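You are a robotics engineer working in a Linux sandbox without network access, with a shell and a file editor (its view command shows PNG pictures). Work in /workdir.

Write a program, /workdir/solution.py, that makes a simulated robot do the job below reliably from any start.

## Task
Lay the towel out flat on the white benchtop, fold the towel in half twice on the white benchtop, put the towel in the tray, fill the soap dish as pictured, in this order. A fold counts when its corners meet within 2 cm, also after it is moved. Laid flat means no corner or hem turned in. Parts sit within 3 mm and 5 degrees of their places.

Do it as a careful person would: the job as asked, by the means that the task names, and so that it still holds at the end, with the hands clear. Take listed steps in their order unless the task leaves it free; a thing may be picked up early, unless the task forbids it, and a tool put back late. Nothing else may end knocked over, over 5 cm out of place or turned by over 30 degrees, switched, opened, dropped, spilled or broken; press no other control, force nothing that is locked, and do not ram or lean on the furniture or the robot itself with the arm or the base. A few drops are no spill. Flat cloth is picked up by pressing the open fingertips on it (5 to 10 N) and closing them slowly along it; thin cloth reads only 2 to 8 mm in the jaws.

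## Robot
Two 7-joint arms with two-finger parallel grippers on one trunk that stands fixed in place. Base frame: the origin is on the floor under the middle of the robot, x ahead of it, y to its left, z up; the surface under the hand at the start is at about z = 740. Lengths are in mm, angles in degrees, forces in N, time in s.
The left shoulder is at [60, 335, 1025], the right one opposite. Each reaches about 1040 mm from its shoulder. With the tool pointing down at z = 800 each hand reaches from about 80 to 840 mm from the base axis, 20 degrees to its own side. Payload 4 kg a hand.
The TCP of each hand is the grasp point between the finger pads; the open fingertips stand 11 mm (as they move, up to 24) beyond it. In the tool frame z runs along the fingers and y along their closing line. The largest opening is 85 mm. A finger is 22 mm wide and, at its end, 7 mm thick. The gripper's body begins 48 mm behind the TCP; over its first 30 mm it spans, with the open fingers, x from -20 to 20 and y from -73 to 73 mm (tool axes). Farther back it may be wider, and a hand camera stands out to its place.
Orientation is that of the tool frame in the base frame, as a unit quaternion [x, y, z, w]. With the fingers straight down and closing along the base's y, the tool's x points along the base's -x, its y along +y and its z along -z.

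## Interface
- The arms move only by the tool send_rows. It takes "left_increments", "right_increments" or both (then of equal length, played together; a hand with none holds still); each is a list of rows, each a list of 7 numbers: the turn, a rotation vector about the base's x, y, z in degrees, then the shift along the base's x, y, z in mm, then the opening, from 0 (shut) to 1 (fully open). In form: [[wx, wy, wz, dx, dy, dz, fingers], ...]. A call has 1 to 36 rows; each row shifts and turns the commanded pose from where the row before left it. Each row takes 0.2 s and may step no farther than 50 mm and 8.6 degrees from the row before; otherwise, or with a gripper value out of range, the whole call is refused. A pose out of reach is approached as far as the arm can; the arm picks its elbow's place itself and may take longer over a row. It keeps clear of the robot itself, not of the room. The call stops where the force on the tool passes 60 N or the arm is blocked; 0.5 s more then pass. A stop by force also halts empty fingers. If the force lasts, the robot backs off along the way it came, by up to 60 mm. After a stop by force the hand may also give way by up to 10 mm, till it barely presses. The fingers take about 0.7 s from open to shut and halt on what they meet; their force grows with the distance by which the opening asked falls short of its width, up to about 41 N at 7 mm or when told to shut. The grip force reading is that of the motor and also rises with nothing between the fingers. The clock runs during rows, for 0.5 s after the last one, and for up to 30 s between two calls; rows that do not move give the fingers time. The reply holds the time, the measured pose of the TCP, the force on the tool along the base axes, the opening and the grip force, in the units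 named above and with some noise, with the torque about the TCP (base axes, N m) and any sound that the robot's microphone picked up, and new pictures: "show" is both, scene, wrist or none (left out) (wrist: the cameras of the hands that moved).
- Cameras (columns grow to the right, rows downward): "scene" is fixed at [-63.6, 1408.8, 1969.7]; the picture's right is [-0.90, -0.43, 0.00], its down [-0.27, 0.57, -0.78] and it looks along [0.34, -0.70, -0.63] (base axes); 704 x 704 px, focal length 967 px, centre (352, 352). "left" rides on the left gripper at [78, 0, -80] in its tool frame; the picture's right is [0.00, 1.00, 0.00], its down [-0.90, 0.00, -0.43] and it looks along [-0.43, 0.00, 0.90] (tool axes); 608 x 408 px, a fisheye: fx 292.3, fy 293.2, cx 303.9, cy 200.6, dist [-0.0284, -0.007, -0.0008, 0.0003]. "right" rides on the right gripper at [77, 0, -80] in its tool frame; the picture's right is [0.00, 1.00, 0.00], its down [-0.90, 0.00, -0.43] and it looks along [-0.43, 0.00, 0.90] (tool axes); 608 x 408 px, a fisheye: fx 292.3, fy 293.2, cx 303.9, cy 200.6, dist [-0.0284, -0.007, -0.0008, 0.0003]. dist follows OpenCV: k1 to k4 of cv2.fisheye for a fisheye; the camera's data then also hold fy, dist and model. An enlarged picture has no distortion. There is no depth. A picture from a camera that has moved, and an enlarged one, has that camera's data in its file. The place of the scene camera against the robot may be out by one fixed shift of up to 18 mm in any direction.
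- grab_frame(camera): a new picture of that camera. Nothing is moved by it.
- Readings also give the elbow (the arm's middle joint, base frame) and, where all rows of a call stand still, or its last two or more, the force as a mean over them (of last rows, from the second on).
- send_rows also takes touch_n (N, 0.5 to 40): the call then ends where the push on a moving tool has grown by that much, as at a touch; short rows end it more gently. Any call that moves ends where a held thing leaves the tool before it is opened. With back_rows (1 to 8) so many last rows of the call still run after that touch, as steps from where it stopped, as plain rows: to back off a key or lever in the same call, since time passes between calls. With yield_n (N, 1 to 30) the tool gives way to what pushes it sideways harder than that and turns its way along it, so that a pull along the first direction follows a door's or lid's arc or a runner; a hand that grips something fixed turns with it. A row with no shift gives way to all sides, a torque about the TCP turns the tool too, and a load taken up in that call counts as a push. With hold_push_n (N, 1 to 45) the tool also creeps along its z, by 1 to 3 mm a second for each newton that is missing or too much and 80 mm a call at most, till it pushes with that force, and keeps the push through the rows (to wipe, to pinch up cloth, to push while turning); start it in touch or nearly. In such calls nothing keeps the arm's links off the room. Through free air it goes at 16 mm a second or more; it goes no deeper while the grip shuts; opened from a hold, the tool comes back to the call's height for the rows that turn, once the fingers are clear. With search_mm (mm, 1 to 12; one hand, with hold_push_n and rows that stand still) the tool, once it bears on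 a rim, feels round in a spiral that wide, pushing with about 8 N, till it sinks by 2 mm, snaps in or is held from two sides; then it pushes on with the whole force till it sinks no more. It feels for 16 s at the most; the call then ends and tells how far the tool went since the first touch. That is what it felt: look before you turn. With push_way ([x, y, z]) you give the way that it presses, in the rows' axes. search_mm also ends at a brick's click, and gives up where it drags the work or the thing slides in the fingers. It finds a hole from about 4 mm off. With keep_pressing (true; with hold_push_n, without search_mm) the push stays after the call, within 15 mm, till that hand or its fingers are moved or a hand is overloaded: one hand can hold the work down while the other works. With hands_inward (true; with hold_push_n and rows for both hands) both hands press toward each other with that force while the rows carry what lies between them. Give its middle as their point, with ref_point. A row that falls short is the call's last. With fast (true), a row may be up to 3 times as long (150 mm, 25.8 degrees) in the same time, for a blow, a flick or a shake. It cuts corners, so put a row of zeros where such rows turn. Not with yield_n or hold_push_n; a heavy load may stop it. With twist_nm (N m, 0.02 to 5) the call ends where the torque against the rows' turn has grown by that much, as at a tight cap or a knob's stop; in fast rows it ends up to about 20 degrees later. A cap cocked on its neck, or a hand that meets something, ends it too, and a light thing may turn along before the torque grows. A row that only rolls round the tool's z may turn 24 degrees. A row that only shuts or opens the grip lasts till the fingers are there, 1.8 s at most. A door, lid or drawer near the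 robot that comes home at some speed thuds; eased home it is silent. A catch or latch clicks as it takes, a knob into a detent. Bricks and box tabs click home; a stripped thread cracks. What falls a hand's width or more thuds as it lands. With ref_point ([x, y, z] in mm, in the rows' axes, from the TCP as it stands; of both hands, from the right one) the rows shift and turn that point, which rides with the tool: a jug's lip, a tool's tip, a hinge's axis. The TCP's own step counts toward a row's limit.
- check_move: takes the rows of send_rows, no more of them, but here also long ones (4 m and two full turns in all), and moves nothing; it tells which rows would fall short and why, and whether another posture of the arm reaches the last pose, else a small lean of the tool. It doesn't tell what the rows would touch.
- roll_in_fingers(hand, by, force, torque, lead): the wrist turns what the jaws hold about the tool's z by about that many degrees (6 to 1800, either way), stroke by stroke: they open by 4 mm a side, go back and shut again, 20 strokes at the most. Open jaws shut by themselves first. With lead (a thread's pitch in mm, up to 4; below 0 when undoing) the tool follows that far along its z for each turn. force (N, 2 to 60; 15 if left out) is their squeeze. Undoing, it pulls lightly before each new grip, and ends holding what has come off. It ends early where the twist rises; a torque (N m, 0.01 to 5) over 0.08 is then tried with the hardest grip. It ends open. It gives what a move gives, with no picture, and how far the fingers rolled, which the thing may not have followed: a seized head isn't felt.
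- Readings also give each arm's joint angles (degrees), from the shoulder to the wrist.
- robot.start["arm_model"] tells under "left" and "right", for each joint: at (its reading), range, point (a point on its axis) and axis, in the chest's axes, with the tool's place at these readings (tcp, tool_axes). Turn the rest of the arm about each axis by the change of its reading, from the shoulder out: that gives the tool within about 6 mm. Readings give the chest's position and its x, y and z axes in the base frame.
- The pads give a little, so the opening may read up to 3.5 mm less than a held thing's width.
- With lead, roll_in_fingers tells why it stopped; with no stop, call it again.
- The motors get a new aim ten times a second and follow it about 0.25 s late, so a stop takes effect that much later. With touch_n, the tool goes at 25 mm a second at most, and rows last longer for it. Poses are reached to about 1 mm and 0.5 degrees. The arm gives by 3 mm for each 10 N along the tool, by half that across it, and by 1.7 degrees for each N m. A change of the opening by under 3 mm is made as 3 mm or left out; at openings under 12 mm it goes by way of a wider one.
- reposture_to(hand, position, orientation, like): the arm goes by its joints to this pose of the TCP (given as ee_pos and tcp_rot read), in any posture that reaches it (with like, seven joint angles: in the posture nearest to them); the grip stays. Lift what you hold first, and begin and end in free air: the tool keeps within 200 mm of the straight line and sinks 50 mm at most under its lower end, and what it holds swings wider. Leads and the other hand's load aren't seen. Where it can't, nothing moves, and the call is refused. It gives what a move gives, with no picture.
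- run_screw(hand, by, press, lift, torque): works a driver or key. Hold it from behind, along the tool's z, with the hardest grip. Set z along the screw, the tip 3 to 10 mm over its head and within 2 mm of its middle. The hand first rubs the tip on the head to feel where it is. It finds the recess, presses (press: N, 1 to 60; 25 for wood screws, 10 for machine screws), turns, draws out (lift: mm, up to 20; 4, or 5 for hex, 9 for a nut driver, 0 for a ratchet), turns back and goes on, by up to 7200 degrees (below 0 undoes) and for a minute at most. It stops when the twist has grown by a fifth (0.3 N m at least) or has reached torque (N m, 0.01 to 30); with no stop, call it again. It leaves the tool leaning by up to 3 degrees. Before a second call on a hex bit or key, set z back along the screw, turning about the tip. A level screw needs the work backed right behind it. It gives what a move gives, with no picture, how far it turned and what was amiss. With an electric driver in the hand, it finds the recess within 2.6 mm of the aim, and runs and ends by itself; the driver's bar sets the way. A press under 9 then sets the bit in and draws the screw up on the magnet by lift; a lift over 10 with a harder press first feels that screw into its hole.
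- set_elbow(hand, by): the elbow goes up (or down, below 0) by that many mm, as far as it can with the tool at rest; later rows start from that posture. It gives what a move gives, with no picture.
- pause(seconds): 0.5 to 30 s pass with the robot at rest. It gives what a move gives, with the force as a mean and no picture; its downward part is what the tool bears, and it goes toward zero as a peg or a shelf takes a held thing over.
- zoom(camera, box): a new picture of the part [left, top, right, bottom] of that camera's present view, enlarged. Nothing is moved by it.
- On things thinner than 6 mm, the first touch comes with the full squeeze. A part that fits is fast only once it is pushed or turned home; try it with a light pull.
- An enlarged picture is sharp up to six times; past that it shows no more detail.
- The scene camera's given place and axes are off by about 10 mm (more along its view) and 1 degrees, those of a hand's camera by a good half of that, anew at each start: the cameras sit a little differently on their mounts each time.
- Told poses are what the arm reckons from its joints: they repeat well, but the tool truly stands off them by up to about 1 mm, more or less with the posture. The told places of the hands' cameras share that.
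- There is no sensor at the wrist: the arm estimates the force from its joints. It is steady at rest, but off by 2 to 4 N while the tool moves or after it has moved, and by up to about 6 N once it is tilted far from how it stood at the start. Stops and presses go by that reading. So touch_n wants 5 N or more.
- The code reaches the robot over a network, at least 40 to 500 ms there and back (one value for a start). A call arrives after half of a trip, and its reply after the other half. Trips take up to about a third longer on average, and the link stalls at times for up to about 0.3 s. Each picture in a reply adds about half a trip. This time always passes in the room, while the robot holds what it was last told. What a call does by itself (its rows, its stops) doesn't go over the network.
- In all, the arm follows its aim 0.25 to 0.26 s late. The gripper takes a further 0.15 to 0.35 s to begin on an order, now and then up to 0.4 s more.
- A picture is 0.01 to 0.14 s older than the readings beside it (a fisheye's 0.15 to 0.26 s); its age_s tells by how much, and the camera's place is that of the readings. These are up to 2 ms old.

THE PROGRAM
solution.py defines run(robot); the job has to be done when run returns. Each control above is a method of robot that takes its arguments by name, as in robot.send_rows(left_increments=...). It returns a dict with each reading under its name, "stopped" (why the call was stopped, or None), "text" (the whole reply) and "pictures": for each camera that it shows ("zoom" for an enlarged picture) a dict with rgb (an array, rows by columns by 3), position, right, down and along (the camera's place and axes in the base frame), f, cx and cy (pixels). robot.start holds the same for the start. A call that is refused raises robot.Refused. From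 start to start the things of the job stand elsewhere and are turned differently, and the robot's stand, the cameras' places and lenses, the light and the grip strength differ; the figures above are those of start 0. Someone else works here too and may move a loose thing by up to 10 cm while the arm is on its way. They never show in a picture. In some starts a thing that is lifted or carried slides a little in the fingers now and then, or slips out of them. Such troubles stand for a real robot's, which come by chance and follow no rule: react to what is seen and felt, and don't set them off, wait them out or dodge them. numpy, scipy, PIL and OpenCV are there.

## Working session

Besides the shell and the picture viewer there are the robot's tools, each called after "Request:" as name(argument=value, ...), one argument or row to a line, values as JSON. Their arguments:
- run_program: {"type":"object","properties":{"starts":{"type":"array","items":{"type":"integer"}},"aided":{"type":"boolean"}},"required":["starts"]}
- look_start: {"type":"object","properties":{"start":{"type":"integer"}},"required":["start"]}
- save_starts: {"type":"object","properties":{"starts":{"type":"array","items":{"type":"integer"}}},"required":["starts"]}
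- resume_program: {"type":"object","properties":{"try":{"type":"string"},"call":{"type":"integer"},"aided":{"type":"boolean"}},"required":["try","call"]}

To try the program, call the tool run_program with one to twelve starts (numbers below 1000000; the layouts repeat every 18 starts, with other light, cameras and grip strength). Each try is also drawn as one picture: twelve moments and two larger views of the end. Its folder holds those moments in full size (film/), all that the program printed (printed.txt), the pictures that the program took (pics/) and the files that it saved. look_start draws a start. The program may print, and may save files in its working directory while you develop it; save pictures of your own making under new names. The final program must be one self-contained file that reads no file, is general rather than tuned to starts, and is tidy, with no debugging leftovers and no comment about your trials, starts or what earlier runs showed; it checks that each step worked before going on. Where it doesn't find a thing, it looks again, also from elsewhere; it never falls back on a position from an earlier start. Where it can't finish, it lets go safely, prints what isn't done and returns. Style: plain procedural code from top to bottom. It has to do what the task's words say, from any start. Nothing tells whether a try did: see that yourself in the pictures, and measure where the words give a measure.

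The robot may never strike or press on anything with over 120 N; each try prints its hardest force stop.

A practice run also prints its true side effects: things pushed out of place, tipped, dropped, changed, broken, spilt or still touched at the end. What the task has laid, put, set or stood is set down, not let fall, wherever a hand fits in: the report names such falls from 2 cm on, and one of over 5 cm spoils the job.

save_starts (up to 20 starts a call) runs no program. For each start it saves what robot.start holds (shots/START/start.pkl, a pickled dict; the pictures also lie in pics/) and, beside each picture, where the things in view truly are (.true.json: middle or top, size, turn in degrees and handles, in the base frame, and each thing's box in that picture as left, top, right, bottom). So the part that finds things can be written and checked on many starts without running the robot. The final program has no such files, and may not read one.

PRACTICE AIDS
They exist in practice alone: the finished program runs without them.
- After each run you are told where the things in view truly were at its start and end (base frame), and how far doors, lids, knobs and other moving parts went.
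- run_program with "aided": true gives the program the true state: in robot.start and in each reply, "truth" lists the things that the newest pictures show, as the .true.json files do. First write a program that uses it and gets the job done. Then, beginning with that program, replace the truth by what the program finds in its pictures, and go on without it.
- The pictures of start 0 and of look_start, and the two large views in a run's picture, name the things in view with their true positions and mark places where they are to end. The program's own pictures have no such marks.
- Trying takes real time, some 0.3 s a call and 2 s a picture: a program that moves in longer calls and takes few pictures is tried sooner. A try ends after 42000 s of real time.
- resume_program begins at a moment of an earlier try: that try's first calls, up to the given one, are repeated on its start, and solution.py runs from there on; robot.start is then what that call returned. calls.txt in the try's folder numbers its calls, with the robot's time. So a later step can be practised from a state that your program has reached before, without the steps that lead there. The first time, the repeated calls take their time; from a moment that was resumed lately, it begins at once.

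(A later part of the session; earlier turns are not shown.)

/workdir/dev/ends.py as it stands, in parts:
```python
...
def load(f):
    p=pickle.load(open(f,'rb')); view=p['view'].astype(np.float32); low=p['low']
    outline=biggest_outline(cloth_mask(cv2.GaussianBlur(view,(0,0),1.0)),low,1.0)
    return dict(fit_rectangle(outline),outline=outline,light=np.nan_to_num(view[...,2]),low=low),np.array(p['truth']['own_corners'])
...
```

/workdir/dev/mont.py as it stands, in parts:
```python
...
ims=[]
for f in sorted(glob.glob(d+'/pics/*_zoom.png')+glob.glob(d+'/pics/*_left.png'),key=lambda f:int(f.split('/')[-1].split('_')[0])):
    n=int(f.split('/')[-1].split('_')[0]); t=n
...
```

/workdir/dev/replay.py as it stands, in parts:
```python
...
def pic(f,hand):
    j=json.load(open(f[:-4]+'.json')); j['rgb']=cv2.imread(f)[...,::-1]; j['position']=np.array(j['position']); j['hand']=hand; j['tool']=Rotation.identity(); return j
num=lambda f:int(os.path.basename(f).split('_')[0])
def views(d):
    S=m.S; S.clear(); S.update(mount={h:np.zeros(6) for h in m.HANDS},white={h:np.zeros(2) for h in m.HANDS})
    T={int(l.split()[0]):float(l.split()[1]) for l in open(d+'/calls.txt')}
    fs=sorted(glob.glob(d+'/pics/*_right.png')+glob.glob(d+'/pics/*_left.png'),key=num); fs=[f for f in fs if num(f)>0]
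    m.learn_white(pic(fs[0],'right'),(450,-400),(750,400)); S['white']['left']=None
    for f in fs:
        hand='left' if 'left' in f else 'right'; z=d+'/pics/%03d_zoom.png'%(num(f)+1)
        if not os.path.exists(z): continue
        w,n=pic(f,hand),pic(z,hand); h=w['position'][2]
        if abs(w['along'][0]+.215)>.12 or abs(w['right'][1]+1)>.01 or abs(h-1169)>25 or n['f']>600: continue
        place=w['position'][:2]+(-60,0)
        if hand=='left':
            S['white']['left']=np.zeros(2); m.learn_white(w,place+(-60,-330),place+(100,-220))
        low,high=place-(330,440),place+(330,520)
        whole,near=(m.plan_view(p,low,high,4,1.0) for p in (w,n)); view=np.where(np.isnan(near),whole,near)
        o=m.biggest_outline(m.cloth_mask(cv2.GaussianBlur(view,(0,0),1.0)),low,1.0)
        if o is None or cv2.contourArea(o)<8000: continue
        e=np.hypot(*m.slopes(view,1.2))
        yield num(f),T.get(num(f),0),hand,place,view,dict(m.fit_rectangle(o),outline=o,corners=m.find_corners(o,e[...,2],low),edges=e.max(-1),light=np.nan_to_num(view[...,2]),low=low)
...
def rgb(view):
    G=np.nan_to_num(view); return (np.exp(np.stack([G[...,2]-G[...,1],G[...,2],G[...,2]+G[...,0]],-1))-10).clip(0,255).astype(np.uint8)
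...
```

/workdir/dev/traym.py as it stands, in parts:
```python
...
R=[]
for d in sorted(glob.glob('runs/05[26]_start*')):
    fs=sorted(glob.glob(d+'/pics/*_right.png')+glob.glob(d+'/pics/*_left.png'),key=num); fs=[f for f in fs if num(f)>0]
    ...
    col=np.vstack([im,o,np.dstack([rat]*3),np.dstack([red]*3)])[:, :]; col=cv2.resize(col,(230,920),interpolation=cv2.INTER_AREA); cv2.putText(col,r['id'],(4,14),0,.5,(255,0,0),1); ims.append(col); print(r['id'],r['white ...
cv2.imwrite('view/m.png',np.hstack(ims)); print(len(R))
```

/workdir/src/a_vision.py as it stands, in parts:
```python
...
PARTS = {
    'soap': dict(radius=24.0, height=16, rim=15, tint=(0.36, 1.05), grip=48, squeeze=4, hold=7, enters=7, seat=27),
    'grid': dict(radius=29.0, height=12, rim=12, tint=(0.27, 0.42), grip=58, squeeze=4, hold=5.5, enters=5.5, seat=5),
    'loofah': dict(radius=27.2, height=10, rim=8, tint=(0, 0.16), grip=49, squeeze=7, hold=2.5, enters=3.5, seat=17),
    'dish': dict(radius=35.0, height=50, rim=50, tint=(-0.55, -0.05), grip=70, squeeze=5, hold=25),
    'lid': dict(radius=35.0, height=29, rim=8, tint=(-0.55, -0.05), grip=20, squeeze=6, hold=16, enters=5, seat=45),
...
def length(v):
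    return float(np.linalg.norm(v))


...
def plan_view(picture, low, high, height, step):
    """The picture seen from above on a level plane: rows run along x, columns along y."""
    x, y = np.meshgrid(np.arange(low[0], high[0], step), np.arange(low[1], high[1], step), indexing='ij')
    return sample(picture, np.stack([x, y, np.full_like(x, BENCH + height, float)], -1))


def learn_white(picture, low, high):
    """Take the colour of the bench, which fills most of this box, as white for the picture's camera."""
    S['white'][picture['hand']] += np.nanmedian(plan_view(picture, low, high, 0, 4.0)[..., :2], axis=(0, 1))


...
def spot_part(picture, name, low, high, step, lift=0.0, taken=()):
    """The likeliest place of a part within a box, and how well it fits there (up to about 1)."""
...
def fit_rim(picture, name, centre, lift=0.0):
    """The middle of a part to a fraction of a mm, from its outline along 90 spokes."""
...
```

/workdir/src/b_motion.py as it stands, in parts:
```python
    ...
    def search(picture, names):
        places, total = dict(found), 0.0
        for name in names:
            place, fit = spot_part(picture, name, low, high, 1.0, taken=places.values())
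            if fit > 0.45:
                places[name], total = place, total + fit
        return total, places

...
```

```bash
cd /workdir; head -20 dev/topc.py; python - <<'EOF'
import glob,re,numpy as np
np.set_printoptions(suppress=True,precision=0)
for f in sorted(glob.glob('runs/05[05]*/log.txt')):
    out=[];last=''
    for l in open(f):
        m=re.search(r'#\d+ > (\w+)',l)
        if m: last=m.group(1)
        if 'EXP laid' in l: last='laid'
        m=re.search(r'VIEW (\d+) size \((\S+),(\S+)\) gap (\S+) true (\(\(.*?\)\))',l)
        if m and last in('fold_across','slide_towel','put_in_tray','laid','fold_lengthwise'):
            C=np.array(eval(m.group(5))); D=np.linalg.norm(C[:,None,:2]-C[None,:,:2],axis=2).max()
            if D<50 or last=='fold_lengthwise': out.append(last[:8]+str(np.sort(C[:,2]-740).astype(int).tolist()).replace(' ',''))
            last=''
    print(f[5:16],' '.join(out))
EOF
sed -n 1,12p runs/055_start18/log.txt | cut -c1-200; python -c "
import pickle;print(pickle.load(open('runs/055_start18/lift0.pkl','rb'))['truth'])"
```

```text
import sys,re,glob,pickle
exec(open('dev/chk.py').read().split("if __name__")[0])
def top_corner(towel, corner, u, v, least=0.012):
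    outline = towel['outline']
    tips = [outline[(outline @ unit(u * a + v * b) - 10*(np.linalg.norm(outline-corner,axis=1)>45)*99).argmax()] for a, b in ((2.5, 1), (1, 1), (1, 2.5))]
    light = np.nan_to_num(towel['view'][..., 2])
    sharp = np.stack(np.gradient(cv2.GaussianBlur(light, (0, 0), 1.0) - cv2.GaussianBlur(light, (0, 0), 4.0)), -1)
    mask = cv2.GaussianBlur(cv2.fillPoly(np.zeros(light.shape, np.float32), [(outline - towel['low'])[:, ::-1].astype(np.int32)], 1), (0, 0), 1.0)
    rim = np.stack(np.gradient(mask), -1)
    deep = cv2.erode((mask > 0.5).astype(np.uint8), np.ones((7, 7), np.uint8))[..., None]
    grad = np.where(deep, sharp, 0.07 * rim).astype(np.float32)
    s, t = np.mgrid[-8:36, -8:36].astype(float)
    cand = tips[1] - s[..., None] * u - t[..., None] * v
    fits = []
    for side, inward in ((-u, -v), (-v, -u)):
        best = np.full(s.shape, -9.0)
        for slant in np.arange(-0.36, 0.37, 0.06):
            pts = (cand[:, :, None] + np.arange(3, 40, 2.0)[:, None] * (side + slant * inward) - towel['low']).astype(np.float32).reshape(len(s), -1, 2)
            r = (cv2.remap(grad, pts[..., 1], pts[..., 0], cv2.INTER_LINEAR) @ inward).reshape(*s.shape, -1)
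            best = np.maximum(best, np.clip(r, -least, 1.6*least).mean(-1))
050_start19 fold_len[3,3,15,18] fold_acr[3,9,14,29] slide_to[3,9,14,29] put_in_t[3,9,14,29]
050_start20 fold_len[3,3,19,22] fold_acr[3,9,14,31] slide_to[3,9,14,31] put_in_t[3,9,14,31]
050_start23 
050_start24 fold_len[3,3,19,21] fold_acr[3,9,15,34] slide_to[3,9,15,34] put_in_t[3,9,15,34] fold_len[3,4,18,22] fold_acr[3,9,14,22] slide_to[3,9,14,22] put_in_t[3,9,14,22]
050_start27 fold_len[3,3,15,15] fold_acr[3,9,18,30] slide_to[3,8,17,30] fold_len[3,3,16,24] fold_acr[3,9,15,38] fold_len[3,3,15,16] fold_acr[3,10,15,29]
050_start28 fold_len[3,5,12,17] fold_len[3,3,16,19] fold_len[3,3,12,26] fold_len[3,3,11,19] fold_acr[3,8,16,33] slide_to[3,8,16,34] put_in_t[3,8,16,34]
050_start29 fold_len[3,3,17,19] fold_acr[3,9,14,30] slide_to[3,9,14,30] put_in_t[3,9,14,30]
050_start30 fold_len[3,4,14,21] fold_acr[3,12,23,31] slide_to[3,11,19,31] put_in_t[3,11,19,31] fold_len[3,3,9,25] slide_to[3,8,14,35] put_in_t[3,8,14,35]
050_start31 fold_len[3,3,16,18] slide_to[3,9,13,33] put_in_t[3,9,13,33]
050_start33 fold_len[3,3,12,21] fold_acr[3,9,13,24] slide_to[3,9,13,24] put_in_t[3,9,13,24]
050_start34 fold_len[3,3,12,19] fold_acr[3,8,16,31] slide_to[3,7,16,31] put_in_t[3,7,16,31] fold_len[3,3,19,21] fold_acr[3,9,12,23] slide_to[3,9,12,24] put_in_t[3,9,12,24]
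050_start35 fold_len[3,3,18,20] fold_acr[3,9,14,24] slide_to[3,9,14,24] put_in_t[3,9,14,24]
055_start18 fold_len[3,3,19,21] fold_acr[3,9,12,26] slide_to[3,9,12,26] laid[3,7,13,22] laid[3,5,11,20] laid[3,6,13,20] laid[3,7,13,22] laid[3,6,14,21]
055_start19 fold_len[3,3,18,28] fold_acr[3,12,18,37] slide_to[3,9,15,34] laid[3,9,12,25] laid[4,9,12,20] laid[5,10,10,21] laid[4,7,9,16]
055_start20 fold_len[3,3,11,16] fold_acr[3,8,14,29] slide_to[3,8,14,29] laid[3,8,15,21] laid[3,6,14,21] laid[3,4,13,21] laid[3,5,14,21]
055_start24 fold_len[3,3,13,19] fold_acr[3,9,15,30] slide_to[3,9,15,29] laid[3,10,14,21] laid[4,10,14,21] laid[3,27,31,35] laid[3,10,15,23] laid[3,9,21,26]
055_start27 fold_len[3,3,15,20] fold_acr[3,11,16,29] slide_to[3,11,15,29] laid[3,9,15,26] laid[3,10,16,26] laid[3,9,15,25] laid[3,10,15,24] laid[3,11,15,25]
055_start29 fold_len[3,3,12,17] fold_acr[3,10,15,31] slide_to[3,10,15,31] laid[3,9,13,21] laid[3,7,13,21] laid[3,7,12,20] laid[3,8,11,19] laid[3,3,10,19]
055_start33 fold_len[3,4,17,19] fold_acr[4,9,14,30] slide_to[4,9,14,30] laid[5,10,15,22] laid[6,10,15,22] laid[6,10,15,21] laid[6,10,15,21]
055_start38 
055_start41 fold_len[3,3,17,18] fold_acr[3,9,14,30] slide_to[3,9,14,30] laid[3,5,13,20] laid[3,3,14,20] laid[3,3,14,20] laid[3,5,13,20] laid[3,3,15,22]
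055_start42 fold_len[3,3,15,19] fold_acr[3,10,14,29] slide_to[3,10,14,29] laid[3,8,13,20] laid[3,7,13,20] laid[3,8,14,20] laid[3,7,13,20] laid[3,5,13,20]
055_start44 fold_len[3,7,18,20] fold_acr[3,11,15,30] slide_to[3,11,15,30] laid[3,9,14,26] laid[3,9,14,26] laid[3,8,13,26] laid[3,8,13,23] laid[3,7,13,23]
055_start46 fold_len[3,5,16,23] fold_acr[3,9,14,21] slide_to[3,9,14,21] laid[3,9,14,20] laid[3,9,14,20] laid[3,9,14,20] laid[4,8,15,20]
  43.4 #15 fit_mount  -> ((-1.98,-5.9,5.2,-0.16,-0.25,0.20),0.05) 
  43.4 #15 fit_mount  -> ((-2.02,-5.9,5.1,-0.16,-0.24,0.20),0.05) 
  51.8 #18 > move_part (dish,(683,-422))
  57.4 #20 measure (pic,dish,(700,-225)) -> (700,-226) 
  64.8 #23 pick_part (dish,(683,-422)) -> 120 L(330,580,340) w85.2 F(0,0,2) R(699,-226,24.8) w70.0 F(0,-1,0)
  73.1 #27 put_part_down ((683,-422),14) -> None L(330,580,340) w85.2 F(0,0,2) R(682,-422,100) w83.6 F(0,0,0)
  73.1 #27 > move_part (loofah,(523,-366))
  76.0 #29 measure (pic,loofah,(593,-310)) -> (593,-311) 
  84.0 #32 !! pick_part Mishap('the loofah is not in the fingers') L(330,580,340) w85.2 F(0,0,2) R(592,-310,1.78) w42.0 F(0,0,0) (-56.4,8.5,-16.0,89.4,2.40,82.5,40.5) (-1.40,49.1,-6.1,87.7,6.9,43.6,-7
  90.7 #36 > move_part (loofah,(523,-366))
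  96.0 #38 measure (pic,loofah,(666,-336)) -> (666,-336) 
 104.2 #41 pick_part (loofah,(523,-366)) -> 150 L(330,580,340) w85.2 F(0,1,2) R(666,-335,4.4) w46.0 F(-1,0,2)
{'name': 'towel', 'centre': [485.0, 58.0, 844.0], 'corners': [[554.0, 22.0, 783.0], [552.0, 84.0, 836.0], [422.0, 90.0, 768.0], [435.0, 12.0, 903.0]], 'top_z': 944.0, 'own_corners': [[547.0, 30.0, 904.0], [538.0, 24.0, 905.0], [516.0, 105.0, 941.0], [539.0, 27.0, 898.0]], 'lies_open': 0.09}
```

```bash
cd /workdir; cat > dev/end056b.py <<'EOF'
import numpy as np
np.set_printoptions(suppress=True,precision=0,linewidth=200)
D={48:(-107,[[718,273,754],[725,273,760],[722,273,766],[721,278,749]]),
49:(-120,[[652,277,773],[658,276,749],[657,268,755],[659,271,760]]),
50:(-86,[[651,356,749],[655,345,772],[666,350,758],[660,357,755]]),
51:(-73,[[593,539,767],[588,542,749],[591,535,754],[595,539,760]]),
52:(-66,[[505,461,755],[511,460,760],[500,459,768],[500,465,749]]),
53:(-98,[[667,286,760],[673,285,754],[661,287,749],[661,285,776]]),
54:(-68,[[742,461,773],[737,464,749],[752,461,754],[745,466,759]]),
55:(-102,[[752,287,759],[748,289,754],[742,284,749],[745,287,776]]),
56:(-67,[[598,380,755],[598,381,761],[596,370,768],[595,383,749]]),
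57:(-82,[[752,315,774],[756,324,749],[756,317,756],[754,320,761]]),
58:(-97,[[676,365,749],[669,370,769],[682,367,760],[678,367,755]])}
R=[]
for s,(t,C) in D.items():
    C=np.array(sorted(C,key=lambda c:c[2]),float); b=np.radians(t+90); u=np.array([np.cos(b),np.sin(b)]); v=np.array([-u[1],u[0]])
    r=(C[:,:2]-C[0,:2])@np.c_[v,u]; R.append(r); print(s,r[1:].tolist() and np.round(r[1:]).astype(int).tolist(),C[3,2]-C[0,2])
R=np.array(R); print(R.mean(0).round(1).tolist(),R.std(0).round(1).tolist())
EOF
python dev/end056b.py; python dev/stage.py 046 047 048 049 050 2>&1 | grep -v "hems near" | cut -c1-200 | tail -70
```

```text
48 [[-6, -1], [-4, 5], [-4, 2]] 17.0
49 [[-7, 3], [-4, 3], [-2, -6]] 24.0
50 [[0, 9], [-7, 15], [-11, 3]] 23.0
51 [[-8, 1], [-5, 6], [-4, 4]] 18.0
52 [[-6, 3], [-9, 8], [-5, -2]] 19.0
53 [[0, 12], [0, 6], [-2, 0]] 27.0
54 [[-8, 13], [-1, 8], [-5, 4]] 24.0
55 [[6, 5], [5, 9], [4, 2]] 27.0
56 [[-4, 2], [-3, 2], [-12, -4]] 19.0
57 [[-7, -1], [-4, -3], [-8, -5]] 25.0
58 [[2, 2], [3, 6], [4, -8]] 20.0
[[0.0, 0.0], [-3.4, 4.2], [-2.6, 6.0], [-4.3, -0.9]] [[0.0, 0.0], [4.6, 4.7], [3.9, 4.1], [5.0, 4.1]]
     F2 from T1-B1(  1, 13) T0-B0(  1,  1) -> B0,T1,B1 - T0 ( -1, -1) ( -9,  6) ( -5, -2) spread 11
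         before tray ( -1, -1) ( -8,  5) ( -5, -3) spread 9  in tray (  2,-11) ( -5, -2) ( -2, -9) spread 11 est 9.8
     F2 from T1-B1(  3,  9) T0-B0(  0, -5) -> B0,T1,B1 - T0 ( -1,  4) ( -4, 12) ( -7, -0) spread 13
         before tray ( -1,  4) ( -5, 12) ( -6, -1) spread 13  in tray ( -5, -7) ( -2,  1) ( -2,-13) spread 15 est 19.5
     F2 from T1-B1(  2, 14) T0-B0(  2, -0) -> B0,T1,B1 - T0 ( -2, -1) ( -2,  3) ( -1, -8) spread 11
         before tray ( -2,  0) ( -2,  3) ( -0, -8) spread 11  in tray (  0, -6) (  0, -4) (  2,-18) spread 18 est 19.6
     F2 from T1-B1(  1, 10) T0-B0(  2,  1) -> B0,T1,B1 - T0 ( -2, -1) (-10, 18) (-14,  4) spread 21
     F2 from T1-B1( 11,  6) T0-B0(  4,  3) -> B0,T1,B1 - T0 ( -5, -3) (-10,  9) (-18, -4) spread 18
         before tray ( -4, -3) (-10,  9) (-17, -6) spread 18  in tray ( -4, -5) ( -7,  1) (-13,-17) spread 21 est 20.5
     F2 from T1-B1( -6, 13) T0-B0( -3, -2) -> B0,T1,B1 - T0 (  3,  2) ( -7,  5) ( -3, -3) spread 10
         before tray (  2,  3) ( -7,  4) ( -3, -3) spread 9  in tray (  9, -1) ( -9,  1) (  2, -7) spread 18 est 9.4
     F2 from T1-B1( -1,  6) T0-B0( -4, -4) -> B0,T1,B1 - T0 (  2,  5) ( -7,  8) (  1, -8) spread 18
         before tray (  2,  5) ( -7,  7) (  2, -9) spread 18  in tray (  5,  3) (  2,  2) (  5,-12) spread 15 est 17.0
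     F2 from T1-B1( -5, 11) T0-B0( -3, -0) -> B0,T1,B1 - T0 (  3,  0) (-42,-122) (-40,-167) spread 173
     F2 from T1-B1(  1, 13) T0-B0( -1, -1) -> B0,T1,B1 - T0 (  1,  1) ( -8,  7) ( -3, -1) spread 11
         before tray (  1,  1) ( -8,  7) ( -2, -2) spread 11  in tray (  3, -1) ( -4, -2) ( -1,-12) spread 12 est 10.8
     F2 from T1-B1( -0,  9) T0-B0( -2,  6) -> B0,T1,B1 - T0 (  1, -6) (-11, 10) ( -9, -2) spread 20
         before tray (  1, -6) (-10, 10) ( -8, -3) spread 19  in tray (  1, -8) ( -4,  2) ( -3,-13) spread 15 est 17.7
     F2 from T1-B1( -7,  8) T0-B0( -2,  2) -> B0,T1,B1 - T0 (  2, -2) (-11,  9) ( -3, -5) spread 17
         before tray (  1, -2) (-11,  8) ( -2, -6) spread 17  in tray (  7, -4) ( -5,  5) (  4,-11) spread 18 est 20.6
     F2 from T1-B1( -5,  8) T0-B0( -2,  2) -> B0,T1,B1 - T0 (  0, -3) ( -7,  8) (  0, -6) spread 16
         before tray (  1, -3) ( -7,  8) (  0, -6) spread 15  in tray (  7, -6) ( -4,  4) (  4,-13) spread 18 est 18.7
     F2 from T1-B1(-17, 12) T0-B0( -7, -4) -> B0,T1,B1 - T0 (  3,  5) (-19,  9) (  3, -1) spread 24
         before tray (  3,  4) (-19,  8) (  3, -2) spread 24  in tray ( 25, -1) (-14, -1) (  9,-10) spread 39 est 19.1
         before tray ( 11, -1) (-16,  5) ( 11, -9) spread 30  in tray ( 25, -1) (-14, -1) (  9,-10) spread 39 est 19.1
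         before tray ( 18, -4) (-14,  2) ( 15,-12) spread 34  in tray ( 25, -1) (-14, -1) (  9,-10) spread 39 est 19.1
         before tray ( 22, -4) (-14,  0) ( 15,-13) spread 36  in tray ( 25, -1) (-14, -1) (  9,-10) spread 39 est 19.1
     F2 from T1-B1( -2, 12) T0-B0( -5, -0) -> B0,T1,B1 - T0 (  5, -1) ( -3,  5) ( -4, -1) spread 10
         before tray (  5, -1) ( -3,  5) ( -4, -1) spread 10  in tray (  8, -5) ( -4,  2) ( -0,-11) spread 14 est 23.1
     F2 from T1-B1(-11,  5) T0-B0( -3, -1) -> B0,T1,B1 - T0 (  2,  0) (-12,  4) ( -7, -5) spread 15
         before tray (  1,  1) (-13,  4) ( -7, -5) spread 15  in tray (  2, -8) (-19,  2) ( -9,-15) spread 23 est 18.4
     F2 from T1-B1( -8,  8) T0-B0( -1,  2) -> B0,T1,B1 - T0 (  1, -2) ( -8, 10) ( -5, -3) spread 15
         before tray (  1, -2) ( -8, 10) ( -4, -4) spread 15  in tray (  7, -8) ( -4, -0) (  4,-14) spread 15 est 18.4
     F2 from T1-B1( -6, 11) T0-B0( -4, -4) -> B0,T1,B1 - T0 (  3,  2) ( -9, 10) ( -3,  1) spread 14
         before tray (  3,  2) ( -9,  9) ( -3, -1) spread 14  in tray (  6,  2) ( -6,  7) ( -2, -5) spread 13 est 16.6
     F2 from T1-B1( -2, 11) T0-B0(-13,  2) -> B0,T1,B1 - T0 ( 12, -2) (  4,  8) ( 11, -5) spread 15
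         before tray ( 12, -2) (  4,  8) ( 12, -7) spread 17  in tray ( 19,  0) (  7,  4) ( 13, -9) spread 19 est 15.6
     F2 from T1-B1( -8, 11) T0-B0( -7,-10) -> B0,T1,B1 - T0 (  6, 10) (-13, 10) ( -2,  7) spread 19
         before tray (  7, 10) (-13, 11) ( -1,  7) spread 20  in tray ( 21, -7) ( -4, -4) (  6, -3) spread 25 est 19.8
     F2 from T1-B1( -4,  9) T0-B0( -1,  3) -> B0,T1,B1 - T0 ( -0, -3) (-15,  8) (-10, -4) spread 19
         before tray ( -0, -3) (-14,  9) (-10, -3) spread 19  in tray (  4, -8) ( -6, -2) ( -3,-13) spread 13 est 14.3
     F2 from T1-B1( -0, 14) T0-B0( -2, -0) -> B0,T1,B1 - T0 (  1,  0) ( -6,  3) ( -3, -2) spread 8
         before tray (  1,  0) ( -5,  3) ( -2, -3) spread 7  in tray (  6, -4) (  4,  0) (  7, -2) spread 8 est 3.6
     F2 from T1-B1( -1, 11) T0-B0( -2, -0) -> B0,T1,B1 - T0 (  1,  0) ( -6,  4) ( -6, -5) spread 9
         before tray (  1,  0) ( -6,  4) ( -6, -6) spread 10  in tray (  5,-10) ( -3, -0) ( -5, -4) spread 13 est 15.0
     F2 from T1-B1( -0, 17) T0-B0( -7, -1) -> B0,T1,B1 - T0 (  7,  0) ( -1,  5) ( -0,  2) spread 9
         before tray (  6,  0) ( -2,  5) ( -1,  1) spread 9  in tray ( 15,-10) (  6, -8) (  6, -9) spread 18 est 22.0
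     F2 from T1-B1(  3, 15) T0-B0( -1,  4) -> B0,T1,B1 - T0 ( -1, -5) ( -1,  8) ( -7,  5) spread 13
         before tray ( -2, -5) ( -2,  8) ( -7,  4) spread 13  in tray (  1, -2) (  1, 11) ( -6,  9) spread 13 est 12.8
     F2 from T1-B1(  3,  5) T0-B0(  5, -4) -> B0,T1,B1 - T0 ( -5,  3) ( -5,  9) ( -6, -6) spread 15
     F2 from T1-B1( -0, 14) T0-B0( -0,  6) -> B0,T1,B1 - T0 ( -1, -6) ( -1,  3) ( -7,-13) spread 17
     F2 from T1-B1(  4, 13) T0-B0(  4, -3) -> B0,T1,B1 - T0 ( -3,  3) ( -8, 18) ( -9,  7) spread 20
     F2 from T1-B1( -5, 11) T0-B0( -0, -6) -> B0,T1,B1 - T0 ( -1,  5) ( -7,  6) ( -9, -2) spread 11
         before tray ( -2,  5) ( -8,  6) ( -9, -5) spread 11  in tray (  3, -7) ( -8, -1) ( -8,-10) spread 13 est 12.7
     F2 from T1-B1( -1, 15) T0-B0(  0, -4) -> B0,T1,B1 - T0 ( -1,  2) ( -7,  1) ( -6, -3) spread 7
         before tray ( -0,  2) ( -6,  1) ( -4, -3) spread 6  in tray (  8, -2) ( -5, -4) (  1, -9) spread 13 est 13.0
     F2 from T1-B1(  2,  6) T0-B0( -0, -3) -> B0,T1,B1 - T0 ( -3,  3) ( -7, 13) (-10, -2) spread 15
         before tray ( -3,  3) ( -6, 14) (-10, -1) spread 16  in tray (  3, -1) ( -3,  4) (  1,-15) spread 19 est 22.1
     F2 from T1-B1( -4,  9) T0-B0(  2, -2) -> B0,T1,B1 - T0 ( -2,  3) (-12,  9) ( -9, -3) spread 15
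         before tray ( -2,  3) (-14,  7) ( -9, -5) spread 15  in tray (  2, -5) (-11, -1) ( -4,-16) spread 17 est 17.1
     F2 from T1-B1(  6, 11) T0-B0(  4,  2) -> B0,T1,B1 - T0 ( -5, -3) ( -5,  9) (-10, -2) spread 12
         before tray ( -5, -3) ( -5,  8) ( -9, -3) spread 12  in tray ( -2, -3) ( -2,  0) ( -5,-12) spread 13 est 13.8
     F2 from T1-B1(  2, 15) T0-B0( -0,  2) -> B0,T1,B1 - T0 (  0, -2) ( -3, 12) ( -2, 11) spread 14
         before tray (  0, -2) ( -4, 11) ( -3,  9) spread 13  in tray (  9, -7) ( -1,  2) (  1,  0) spread 13 est 15.2
     F2 from T1-B1(  1, 11) T0-B0(  3, -4) -> B0,T1,B1 - T0 ( -3,  4) ( -8, 10) (-10, -1) spread 13
         before tray ( -3,  5) (-10,  9) (-10, -3) spread 13  in tray (  0, -3) (-12,  5) ( -8,-10) spread 15 est 17.6
     F2 from T1-B1( -2, 14) T0-B0(  1,  1) -> B0,T1,B1 - T0 ( -4, -3) ( -8,  7) ( -8,  0) spread 11
         before tray ( -4, -2) ( -8,  8) ( -8,  0) spread 11  in tray (  1, -4) ( -6,  3) ( -5, -6) spread 9 est 10.1
     F2 from T1-B1( -3, 12) T0-B0( -3,  0) -> B0,T1,B1 - T0 ( -0, -1) ( -5, 12) ( -7,  4) spread 14
         before tray ( -0, -1) ( -5, 12) ( -5,  3) spread 14  in tray (  5, -1) ( -5,  6) ( -3, -8) spread 14 est 14.3
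```

```bash
cd /workdir; cat > dev/soapoff.py <<'EOF'
import sys; sys.path.insert(0,'dev')
from replay import *
np.set_printoptions(precision=1)
ims=[]
for d in sorted(glob.glob('runs/05[26]_start*')):
    if open(d+'/printed.txt').read().strip(): continue
    fs=sorted(glob.glob(d+'/pics/*_right.png'),key=num); fs=[f for f in fs if num(f)>0]
    S=m.S; S.clear(); S.update(mount={h:np.zeros(6) for h in m.HANDS},white={h:np.zeros(2) for h in m.HANDS})
    m.learn_white(pic(fs[0],'right'),(450,-400),(750,400))
    zs=[pic(z,'right') for z in sorted(glob.glob(d+'/pics/*_zoom.png'),key=num)[-22:]]
    seats=[z for z in zs if abs(z['position'][2]-740-130-80-24.4+13)<14 and abs(z['right'][1]+1)<.01]
    out=[]
    for z in seats[-4:]:
        c=z['position'][:2]; dish,fit=m.spot_part(z,'dish',c-25,c+25,.7); dish=m.fit_rim(z,'dish',dish)[0]
        r=[]
        for name in ('soap',):
            p,f=m.spot_part(z,name,dish-8,dish+8,.7,m.PARTS[name]['seat'])
            if f>.42: p,sh=m.fit_rim(z,name,p,m.PARTS[name]['seat']); out.append('%s %.1f f%.2f/%.2f'%(p-dish,m.length(p-dish),f,sh)); im=cv2.resize(rgb(m.plan_view(z,dish-45,dish+45,46,.3)),(300,300)); cv2.putText(im,d[5:]+' %.1f'%m.length(p-dish),(4,16),0,.5,(255,0,0),2); ims.append(im)
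    print(d[5:],len(seats),out)
while len(ims)%6: ims.append(np.zeros_like(ims[0]))
cv2.imwrite('view/m.png',np.vstack([np.hstack(ims[i:i+6]) for i in range(0,len(ims),6)]))
EOF
python dev/soapoff.py
```

```text
052_start36 4 ['[-0.2  0.8] 0.9 f0.52/1.00']
052_start37 9 ['[-1.2 -2.4] 2.7 f0.56/0.80']
052_start38 6 ['[ 1.1 -1.1] 1.6 f0.77/1.00']
052_start39 6 ['[-3.7  1.3] 3.9 f0.51/1.00']
052_start40 7 ['[-2.   0.7] 2.1 f0.61/1.00']
052_start41 4 ['[-1.7  0. ] 1.7 f0.57/1.00']
052_start42 4 ['[ 1.6 -1.3] 2.1 f0.74/0.99']
052_start43 8 ['[0.6 3.6] 3.7 f0.75/1.00', '[0.5 0.1] 0.5 f0.75/1.00']
052_start44 6 ['[ 1.  -0.1] 1.0 f0.75/1.00']
052_start45 7 []
052_start47 4 ['[0.1 0.2] 0.2 f0.76/1.00']
056_start48 6 ['[ 0.  -0.1] 0.1 f0.71/1.00']
056_start49 9 ['[-0.9 -1.1] 1.4 f0.73/1.00']
056_start50 6 ['[-2.3  3.2] 3.9 f0.47/1.00']
056_start51 6 ['[1.  0.5] 1.1 f0.73/1.00']
056_start52 5 ['[-2.   0.1] 2.0 f0.54/1.00']
056_start53 5 ['[-2.4 -0.4] 2.4 f0.55/1.00']
056_start54 4 ['[-3.3  0.4] 3.3 f0.60/1.00']
056_start55 7 ['[-0.4  2.4] 2.5 f0.60/1.00']
056_start56 6 ['[0.2 0.1] 0.2 f0.50/1.00']
056_start57 8 ['[-1. -2.] 2.3 f0.59/0.70']
056_start58 11 ['[-0.9 -0.2] 0.9 f0.76/1.00']
```

View /workdir/view/m.png

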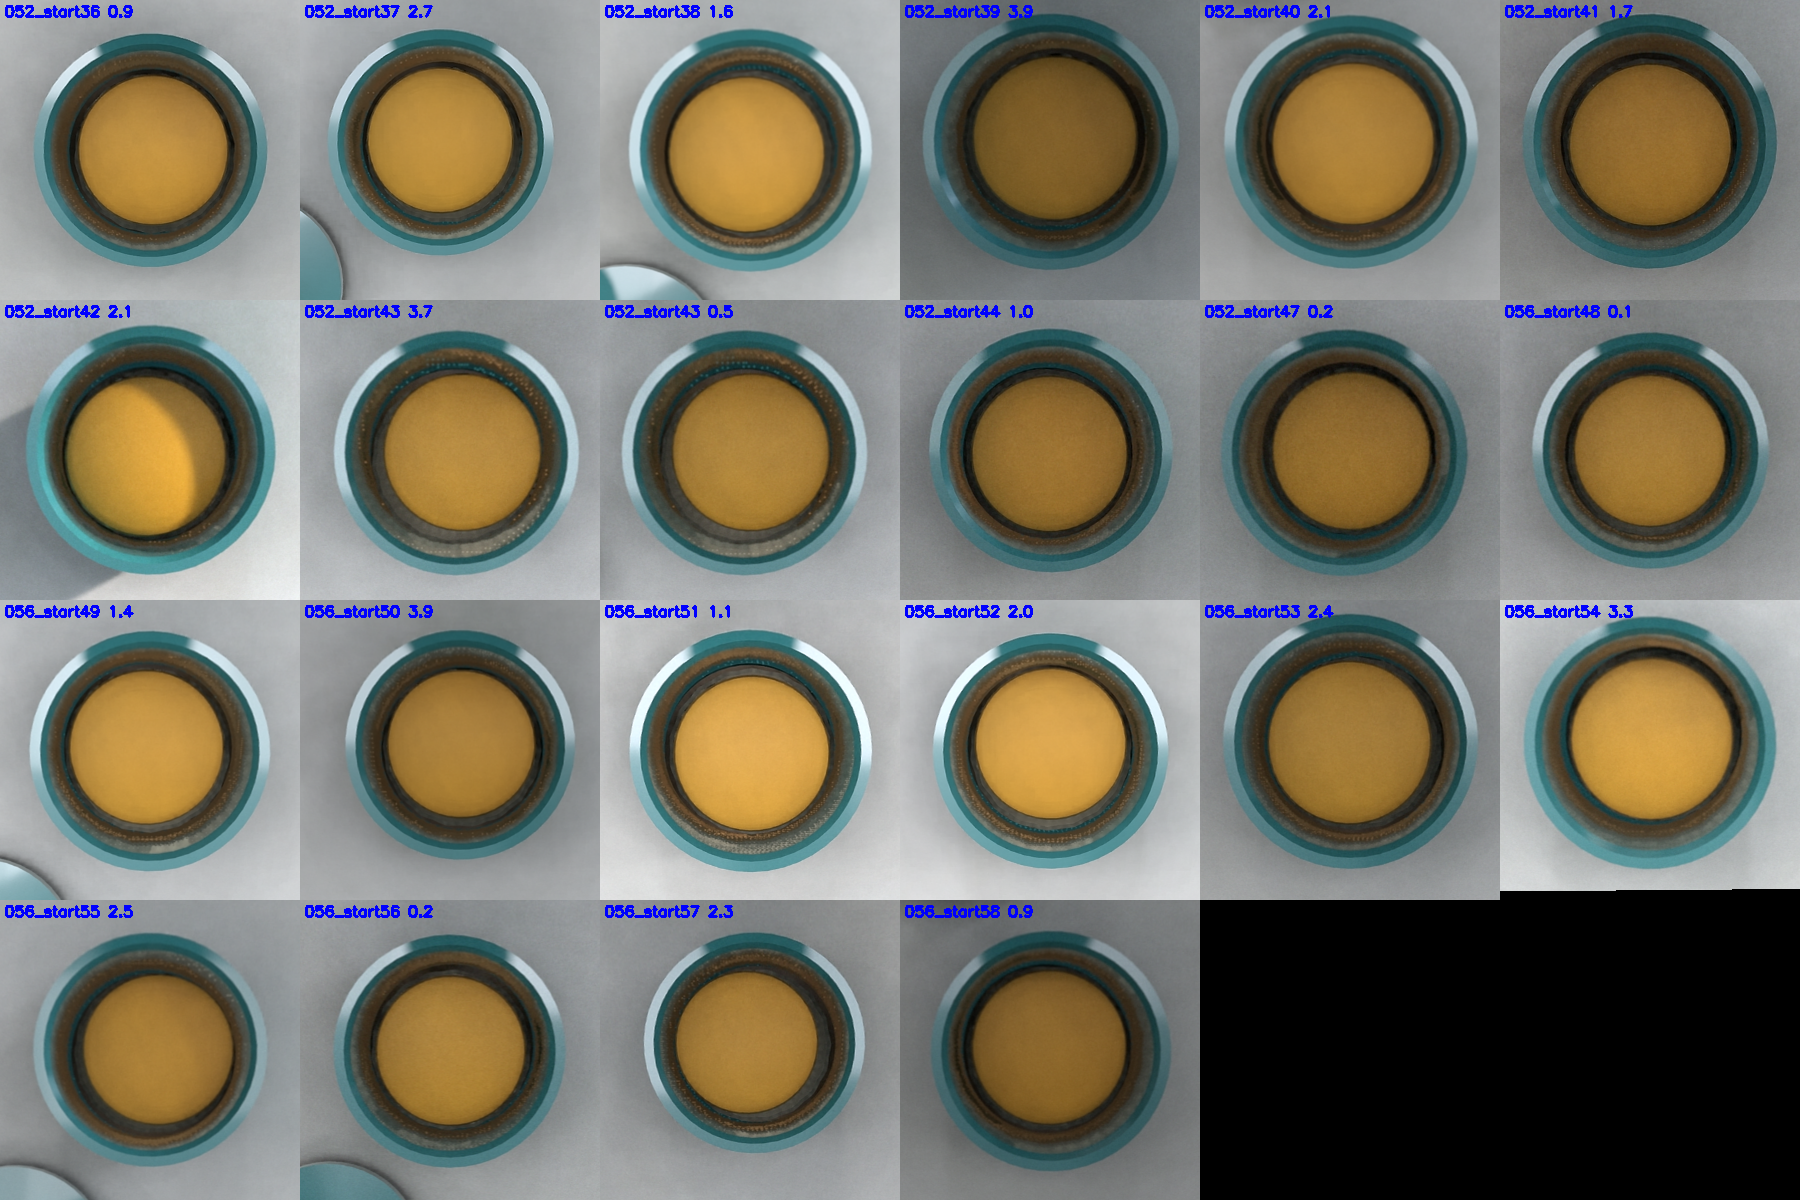

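```bash
cd /workdir; python - <<'EOF'
import glob,re,numpy as np
for f in sorted(glob.glob('runs/0*/log.txt')):
    L=[l for l in open(f) if ' END ' in l]
    if not L: continue
    P={k:np.array(eval(v)) for k,v in re.findall(r'(soap dish|drain grid|loofah pad|round soap|dish lid):(\(.*?\))',L[-1])}
    if len(P)==5 and P['dish lid'][2]>790 and int(f[5:8])>=38: print(f[5:16],{k.split()[-1]:(P[k]-P['soap dish']).round(1).tolist() for k in P if k!='soap dish'})
EOF
grep -h LETGO runs/050_start19/log.txt runs/050_start20/log.txt | cut -c1-200; grep -n -B3 -A12 "insert_part (soap" runs/050_start19/log.txt | cut -c1-220
```

```text
043_start10 {'grid': [-1, -1, -14], 'pad': [1, 0, -3], 'soap': [1, 1, 10], 'lid': [1, -1, 34]}
043_start12 {'grid': [0, 0, -14], 'pad': [1, 1, -3], 'soap': [1, 0, 10], 'lid': [0, 1, 34]}
043_start14 {'grid': [1, 0, -14], 'pad': [0, -1, -3], 'soap': [2, 0, 10], 'lid': [0, 1, 34]}
043_start15 {'grid': [0, 1, -14], 'pad': [1, 0, -3], 'soap': [1, 0, 10], 'lid': [1, 0, 34]}
043_start16 {'grid': [0, -1, -14], 'pad': [1, -1, -3], 'soap': [0, -1, 10], 'lid': [1, 0, 34]}
043_start2/ {'grid': [0, 0, -14], 'pad': [0, 0, -3], 'soap': [0, 0, 10], 'lid': [0, -1, 34]}
043_start4/ {'grid': [0, 1, -14], 'pad': [-2, -1, -3], 'soap': [-2, -1, 10], 'lid': [0, 0, 34]}
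043_start5/ {'grid': [-1, 0, -14], 'pad': [0, 0, -3], 'soap': [0, 2, 10], 'lid': [-1, -1, 34]}
043_start7/ {'grid': [1, 0, -14], 'pad': [0, 0, -3], 'soap': [-1, 1, 10], 'lid': [1, 0, 34]}
045_start13 {'grid': [0, 0, -14], 'pad': [2, 0, -3], 'soap': [2, 1, 10], 'lid': [1, 0, 34]}
046_start18 {'grid': [0, 0, -14], 'pad': [-1, 3, -3], 'soap': [0, 0, 10], 'lid': [1, 0, 34]}
046_start19 {'grid': [1, -1, -14], 'pad': [0, -1, -3], 'soap': [0, 0, 10], 'lid': [1, 0, 34]}
046_start20 {'grid': [1, 0, -14], 'pad': [1, 0, -3], 'soap': [-2, 1, 10], 'lid': [1, 0, 34]}
046_start21 {'grid': [-1, 0, -14], 'pad': [-1, 0, -3], 'soap': [1, 1, 10], 'lid': [0, -1, 34]}
046_start22 {'grid': [-1, -1, -14], 'pad': [0, -2, -3], 'soap': [0, -3, 10], 'lid': [1, 0, 34]}
046_start23 {'grid': [0, 0, -14], 'pad': [2, 0, -3], 'soap': [0, 0, 10], 'lid': [0, 0, 34]}
046_start24 {'grid': [1, 0, -14], 'pad': [0, 1, -3], 'soap': [0, 0, 10], 'lid': [0, 0, 34]}
046_start26 {'grid': [1, -1, -14], 'pad': [1, 0, -3], 'soap': [0, 0, 10], 'lid': [0, -1, 34]}
046_start27 {'grid': [-1, 0, -14], 'pad': [-2, -2, -3], 'soap': [0, -1, 10], 'lid': [0, 0, 34]}
046_start29 {'grid': [1, 0, -14], 'pad': [0, 3, -3], 'soap': [1, 0, 10], 'lid': [0, -1, 34]}
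046_start35 {'grid': [0, 0, -14], 'pad': [0, 0, -3], 'soap': [0, 1, 10], 'lid': [0, 0, 34]}
049_start18 {'grid': [-1, -1, -14], 'pad': [-2, 3, -3], 'soap': [1, -1, 10], 'lid': [1, 0, 34]}
049_start21 {'grid': [-1, 1, -14], 'pad': [0, 1, -3], 'soap': [0, 1, 10], 'lid': [0, 0, 34]}
049_start22 {'grid': [0, 0, -14], 'pad': [1, -3, -3], 'soap': [0, -1, 10], 'lid': [0, 0, 34]}
049_start25 {'grid': [0, 0, -14], 'pad': [1, 0, -3], 'soap': [-1, -1, 10], 'lid': [0, 0, 34]}
049_start26 {'grid': [0, 0, -14], 'pad': [0, 0, -3], 'soap': [-1, 0, 10], 'lid': [0, -1, 34]}
049_start30 {'grid': [1, -1, -14], 'pad': [1, -1, -3], 'soap': [0, 0, 10], 'lid': [0, 1, 34]}
049_start32 {'grid': [0, 1, -14], 'pad': [0, 0, -3], 'soap': [-1, -3, 10], 'lid': [1, 1, 34]}
049_start33 {'grid': [1.0, 0.0, -14.0], 'pad': [2.0, 2.0, -3.0], 'soap': [1.0, -1.0, 10.0], 'lid': [1.0, 0.0, 34.0]}
049_start34 {'grid': [0, 1, -14], 'pad': [1, 1, -3], 'soap': [1, 1, 10], 'lid': [1, 0, 34]}
050_start19 {'grid': [-1, 0, -14], 'pad': [-1, -2, -3], 'soap': [1, -3, 10], 'lid': [0, 0, 34]}
050_start20 {'grid': [0, 0, -14], 'pad': [0, 0, -3], 'soap': [0, 2, 10], 'lid': [0, 0, 34]}
050_start23 {'grid': [-1, 0, -14], 'pad': [-1, 0, -3], 'soap': [1, 0, 10], 'lid': [0, -1, 34]}
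050_start24 {'grid': [0, 1, -14], 'pad': [1, 0, -3], 'soap': [1, 2, 10], 'lid': [1, 1, 34]}
050_start27 {'grid': [0, 0, -14], 'pad': [0, 0, -3], 'soap': [-2, -2, 10], 'lid': [1, 0, 34]}
050_start28 {'grid': [1, 0, -14], 'pad': [2, -1, -3], 'soap': [0, 0, 10], 'lid': [1, 0, 34]}
050_start29 {'grid': [0, 0, -14], 'pad': [2, 0, -3], 'soap': [-1, 1, 10], 'lid': [1, -1, 34]}
050_start30 {'grid': [-1, 0, -14], 'pad': [0, -2, -3], 'soap': [-1, 0, 10], 'lid': [0, 0, 34]}
050_start31 {'grid': [-1, 0, -14], 'pad': [-1, 0, -3], 'soap': [-1, 0, 10], 'lid': [1, 0, 34]}
050_start33 {'grid': [1.0, 0.0, -14.0], 'pad': [1.0, 1.0, -3.0], 'soap': [2.0, 1.0, 10.0], 'lid': [1.0, 0.0, 34.0]}
050_start34 {'grid': [0, -1, -14], 'pad': [0, -1, -3], 'soap': [0, 0, 10], 'lid': [0, 0, 34]}
050_start35 {'grid': [-1, 0, -14], 'pad': [-1, 0, -3], 'soap': [-2, -1, 10], 'lid': [-1, -1, 34]}
051_start23 {'grid': [1, -1, -14], 'pad': [0, 1, -3], 'soap': [0, 0, 10], 'lid': [0, -1, 34]}
  62.1 #25 LETGO dish L(330,580,340) w85.1 F(0,0,1) R(693,-540,25.3) w69.5 F(0,1,-1) (694,-540,0.00)
  77.3 #34 LETGO lid L(330,580,340) w85.1 F(0,0,0) R(620,-468,14.9) w19.9 F(-2,0,-1) (620,-468,0.00)
  94.8 #43 LETGO soap L(330,580,340) w85.1 F(0,0,0) R(485,-572,7.4) w48.1 F(-1,0,0) (485,-573,0.00)
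 382.4 #157 LETGO dish L(648,266,322) w85.1 F(-1,-1,0) R(539,-429,25.3) w69.5 F(-2,2,-1) (539,-429,0.20)
 400.2 #166 LETGO None L(648,266,322) w85.1 F(0,0,1) R(585,-559,4.7) w53.6 F(0,1,1) 
 431.1 #184 LETGO grid L(648,266,322) w85.1 F(0,0,1) R(538,-430,50.0) w58.3 F(0,0,-1) (539,-430,43.7)
 453.9 #200 LETGO loofah L(648,266,322) w85.1 F(0,0,1) R(537,-430,50.1) w44.8 F(0,1,0) (538,-430,46.5)
 477.6 #216 LETGO soap L(648,266,322) w85.1 F(0,0,0) R(539,-430,48.7) w48.1 F(0,1,1) (539,-430,42.1)
 501.2 #232 LETGO lid L(648,266,322) w85.1 F(0,-1,1) R(539,-429,60.3) w19.9 F(-4,1,12) (538,-429,44.8)
  62.3 #25 LETGO loofah L(330,580,340) w85.2 F(0,0,1) R(467,-520,3.2) w46.0 F(-1,0,0) (466,-520,0.20)
  75.8 #32 LETGO None L(330,580,340) w85.2 F(0,0,1) R(468,-370,6.5) w44.4 F(-1,0,-1) 
  96.5 #43 LETGO grid L(330,580,340) w85.2 F(0,0,1) R(372,-504,4.7) w58.4 F(0,0,0) (372,-505,-0.10)
 111.9 #52 LETGO soap L(330,580,340) w85.2 F(1,0,1) R(435,-440,6.8) w47.6 F(0,1,0) (435,-440,0.10)
 131.6 #61 LETGO lid L(330,580,340) w85.2 F(0,0,1) R(635,-520,16.3) w19.6 F(-1,0,2) (635,-520,1.00)
 413.4 #180 LETGO grid L(512,333,321) w82.8 F(0,0,1) R(556,-475,49.5) w58.0 F(1,0,2) (556,-475,44.2)
 435.8 #196 LETGO loofah L(512,333,321) w82.8 F(1,1,1) R(555,-475,49.6) w46.0 F(0,0,0) (556,-475,46.1)
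 457.0 #212 LETGO soap L(512,333,321) w82.8 F(0,1,0) R(557,-476,48.7) w47.6 F(0,0,0) (557,-475,41.9)
 480.1 #228 LETGO lid L(512,333,321) w82.8 F(0,1,1) R(557,-476,60.7) w20.0 F(-4,1,11) (557,-475,45.1)
112- 447.7 #196 find_in_hand () -> None L(648,266,322) w85.1 F(0,0,2) R(461,-431,82.2) w44.8 F(0,0,0)
113- 453.9 #200 LETGO loofah L(648,266,322) w85.1 F(0,0,1) R(537,-430,50.1) w44.8 F(0,1,0) (538,-430,46.5)
114- 458.8 #204 sits_in_dish (loofah) -> True 
115: 458.8 #204 > insert_part (soap)
116- 461.2 #206 measure (pic,soap,(487,-569)) -> (485,-572) 
117- 468.0 #209 pick_part (soap,(539,-430)) -> 180 L(648,266,322) w85.1 F(0,0,0) R(485,-573,6.6) w48.1 F(-1,0,0)
118- 470.9 #211 measure (pic,dish,(539,-430)) -> (539,-430) 
119- 470.9 #212 spot_in_fingers (pic,soap,(461,-429,79.8)) -> ((460,-429),0.89) 
120- 470.9 #212 find_in_hand () -> None L(648,266,322) w85.1 F(0,0,0) R(460,-429,86.4) w48.1 F(-1,0,0)
121- 477.6 #216 LETGO soap L(648,266,322) w85.1 F(0,0,0) R(539,-430,48.7) w48.1 F(0,1,1) (539,-430,42.1)
122- 482.2 #220 sits_in_dish (soap) -> True 
123- 482.2 #220 > insert_part (lid)
124- 484.6 #222 measure (pic,lid,(621,-468)) -> (621,-469) 
125- 491.0 #225 pick_part (lid,(539,-430)) -> 180 L(648,266,322) w85.1 F(0,-1,1) R(620,-469,15.5) w19.9 F(0,0,0)
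126- 494.1 #227 measure (pic,dish,(539,-430)) -> (539,-430) 
127- 494.1 #228 spot_in_fingers (pic,lid,(461,-430,79.6)) -> ((459,-430),0.74) 
```

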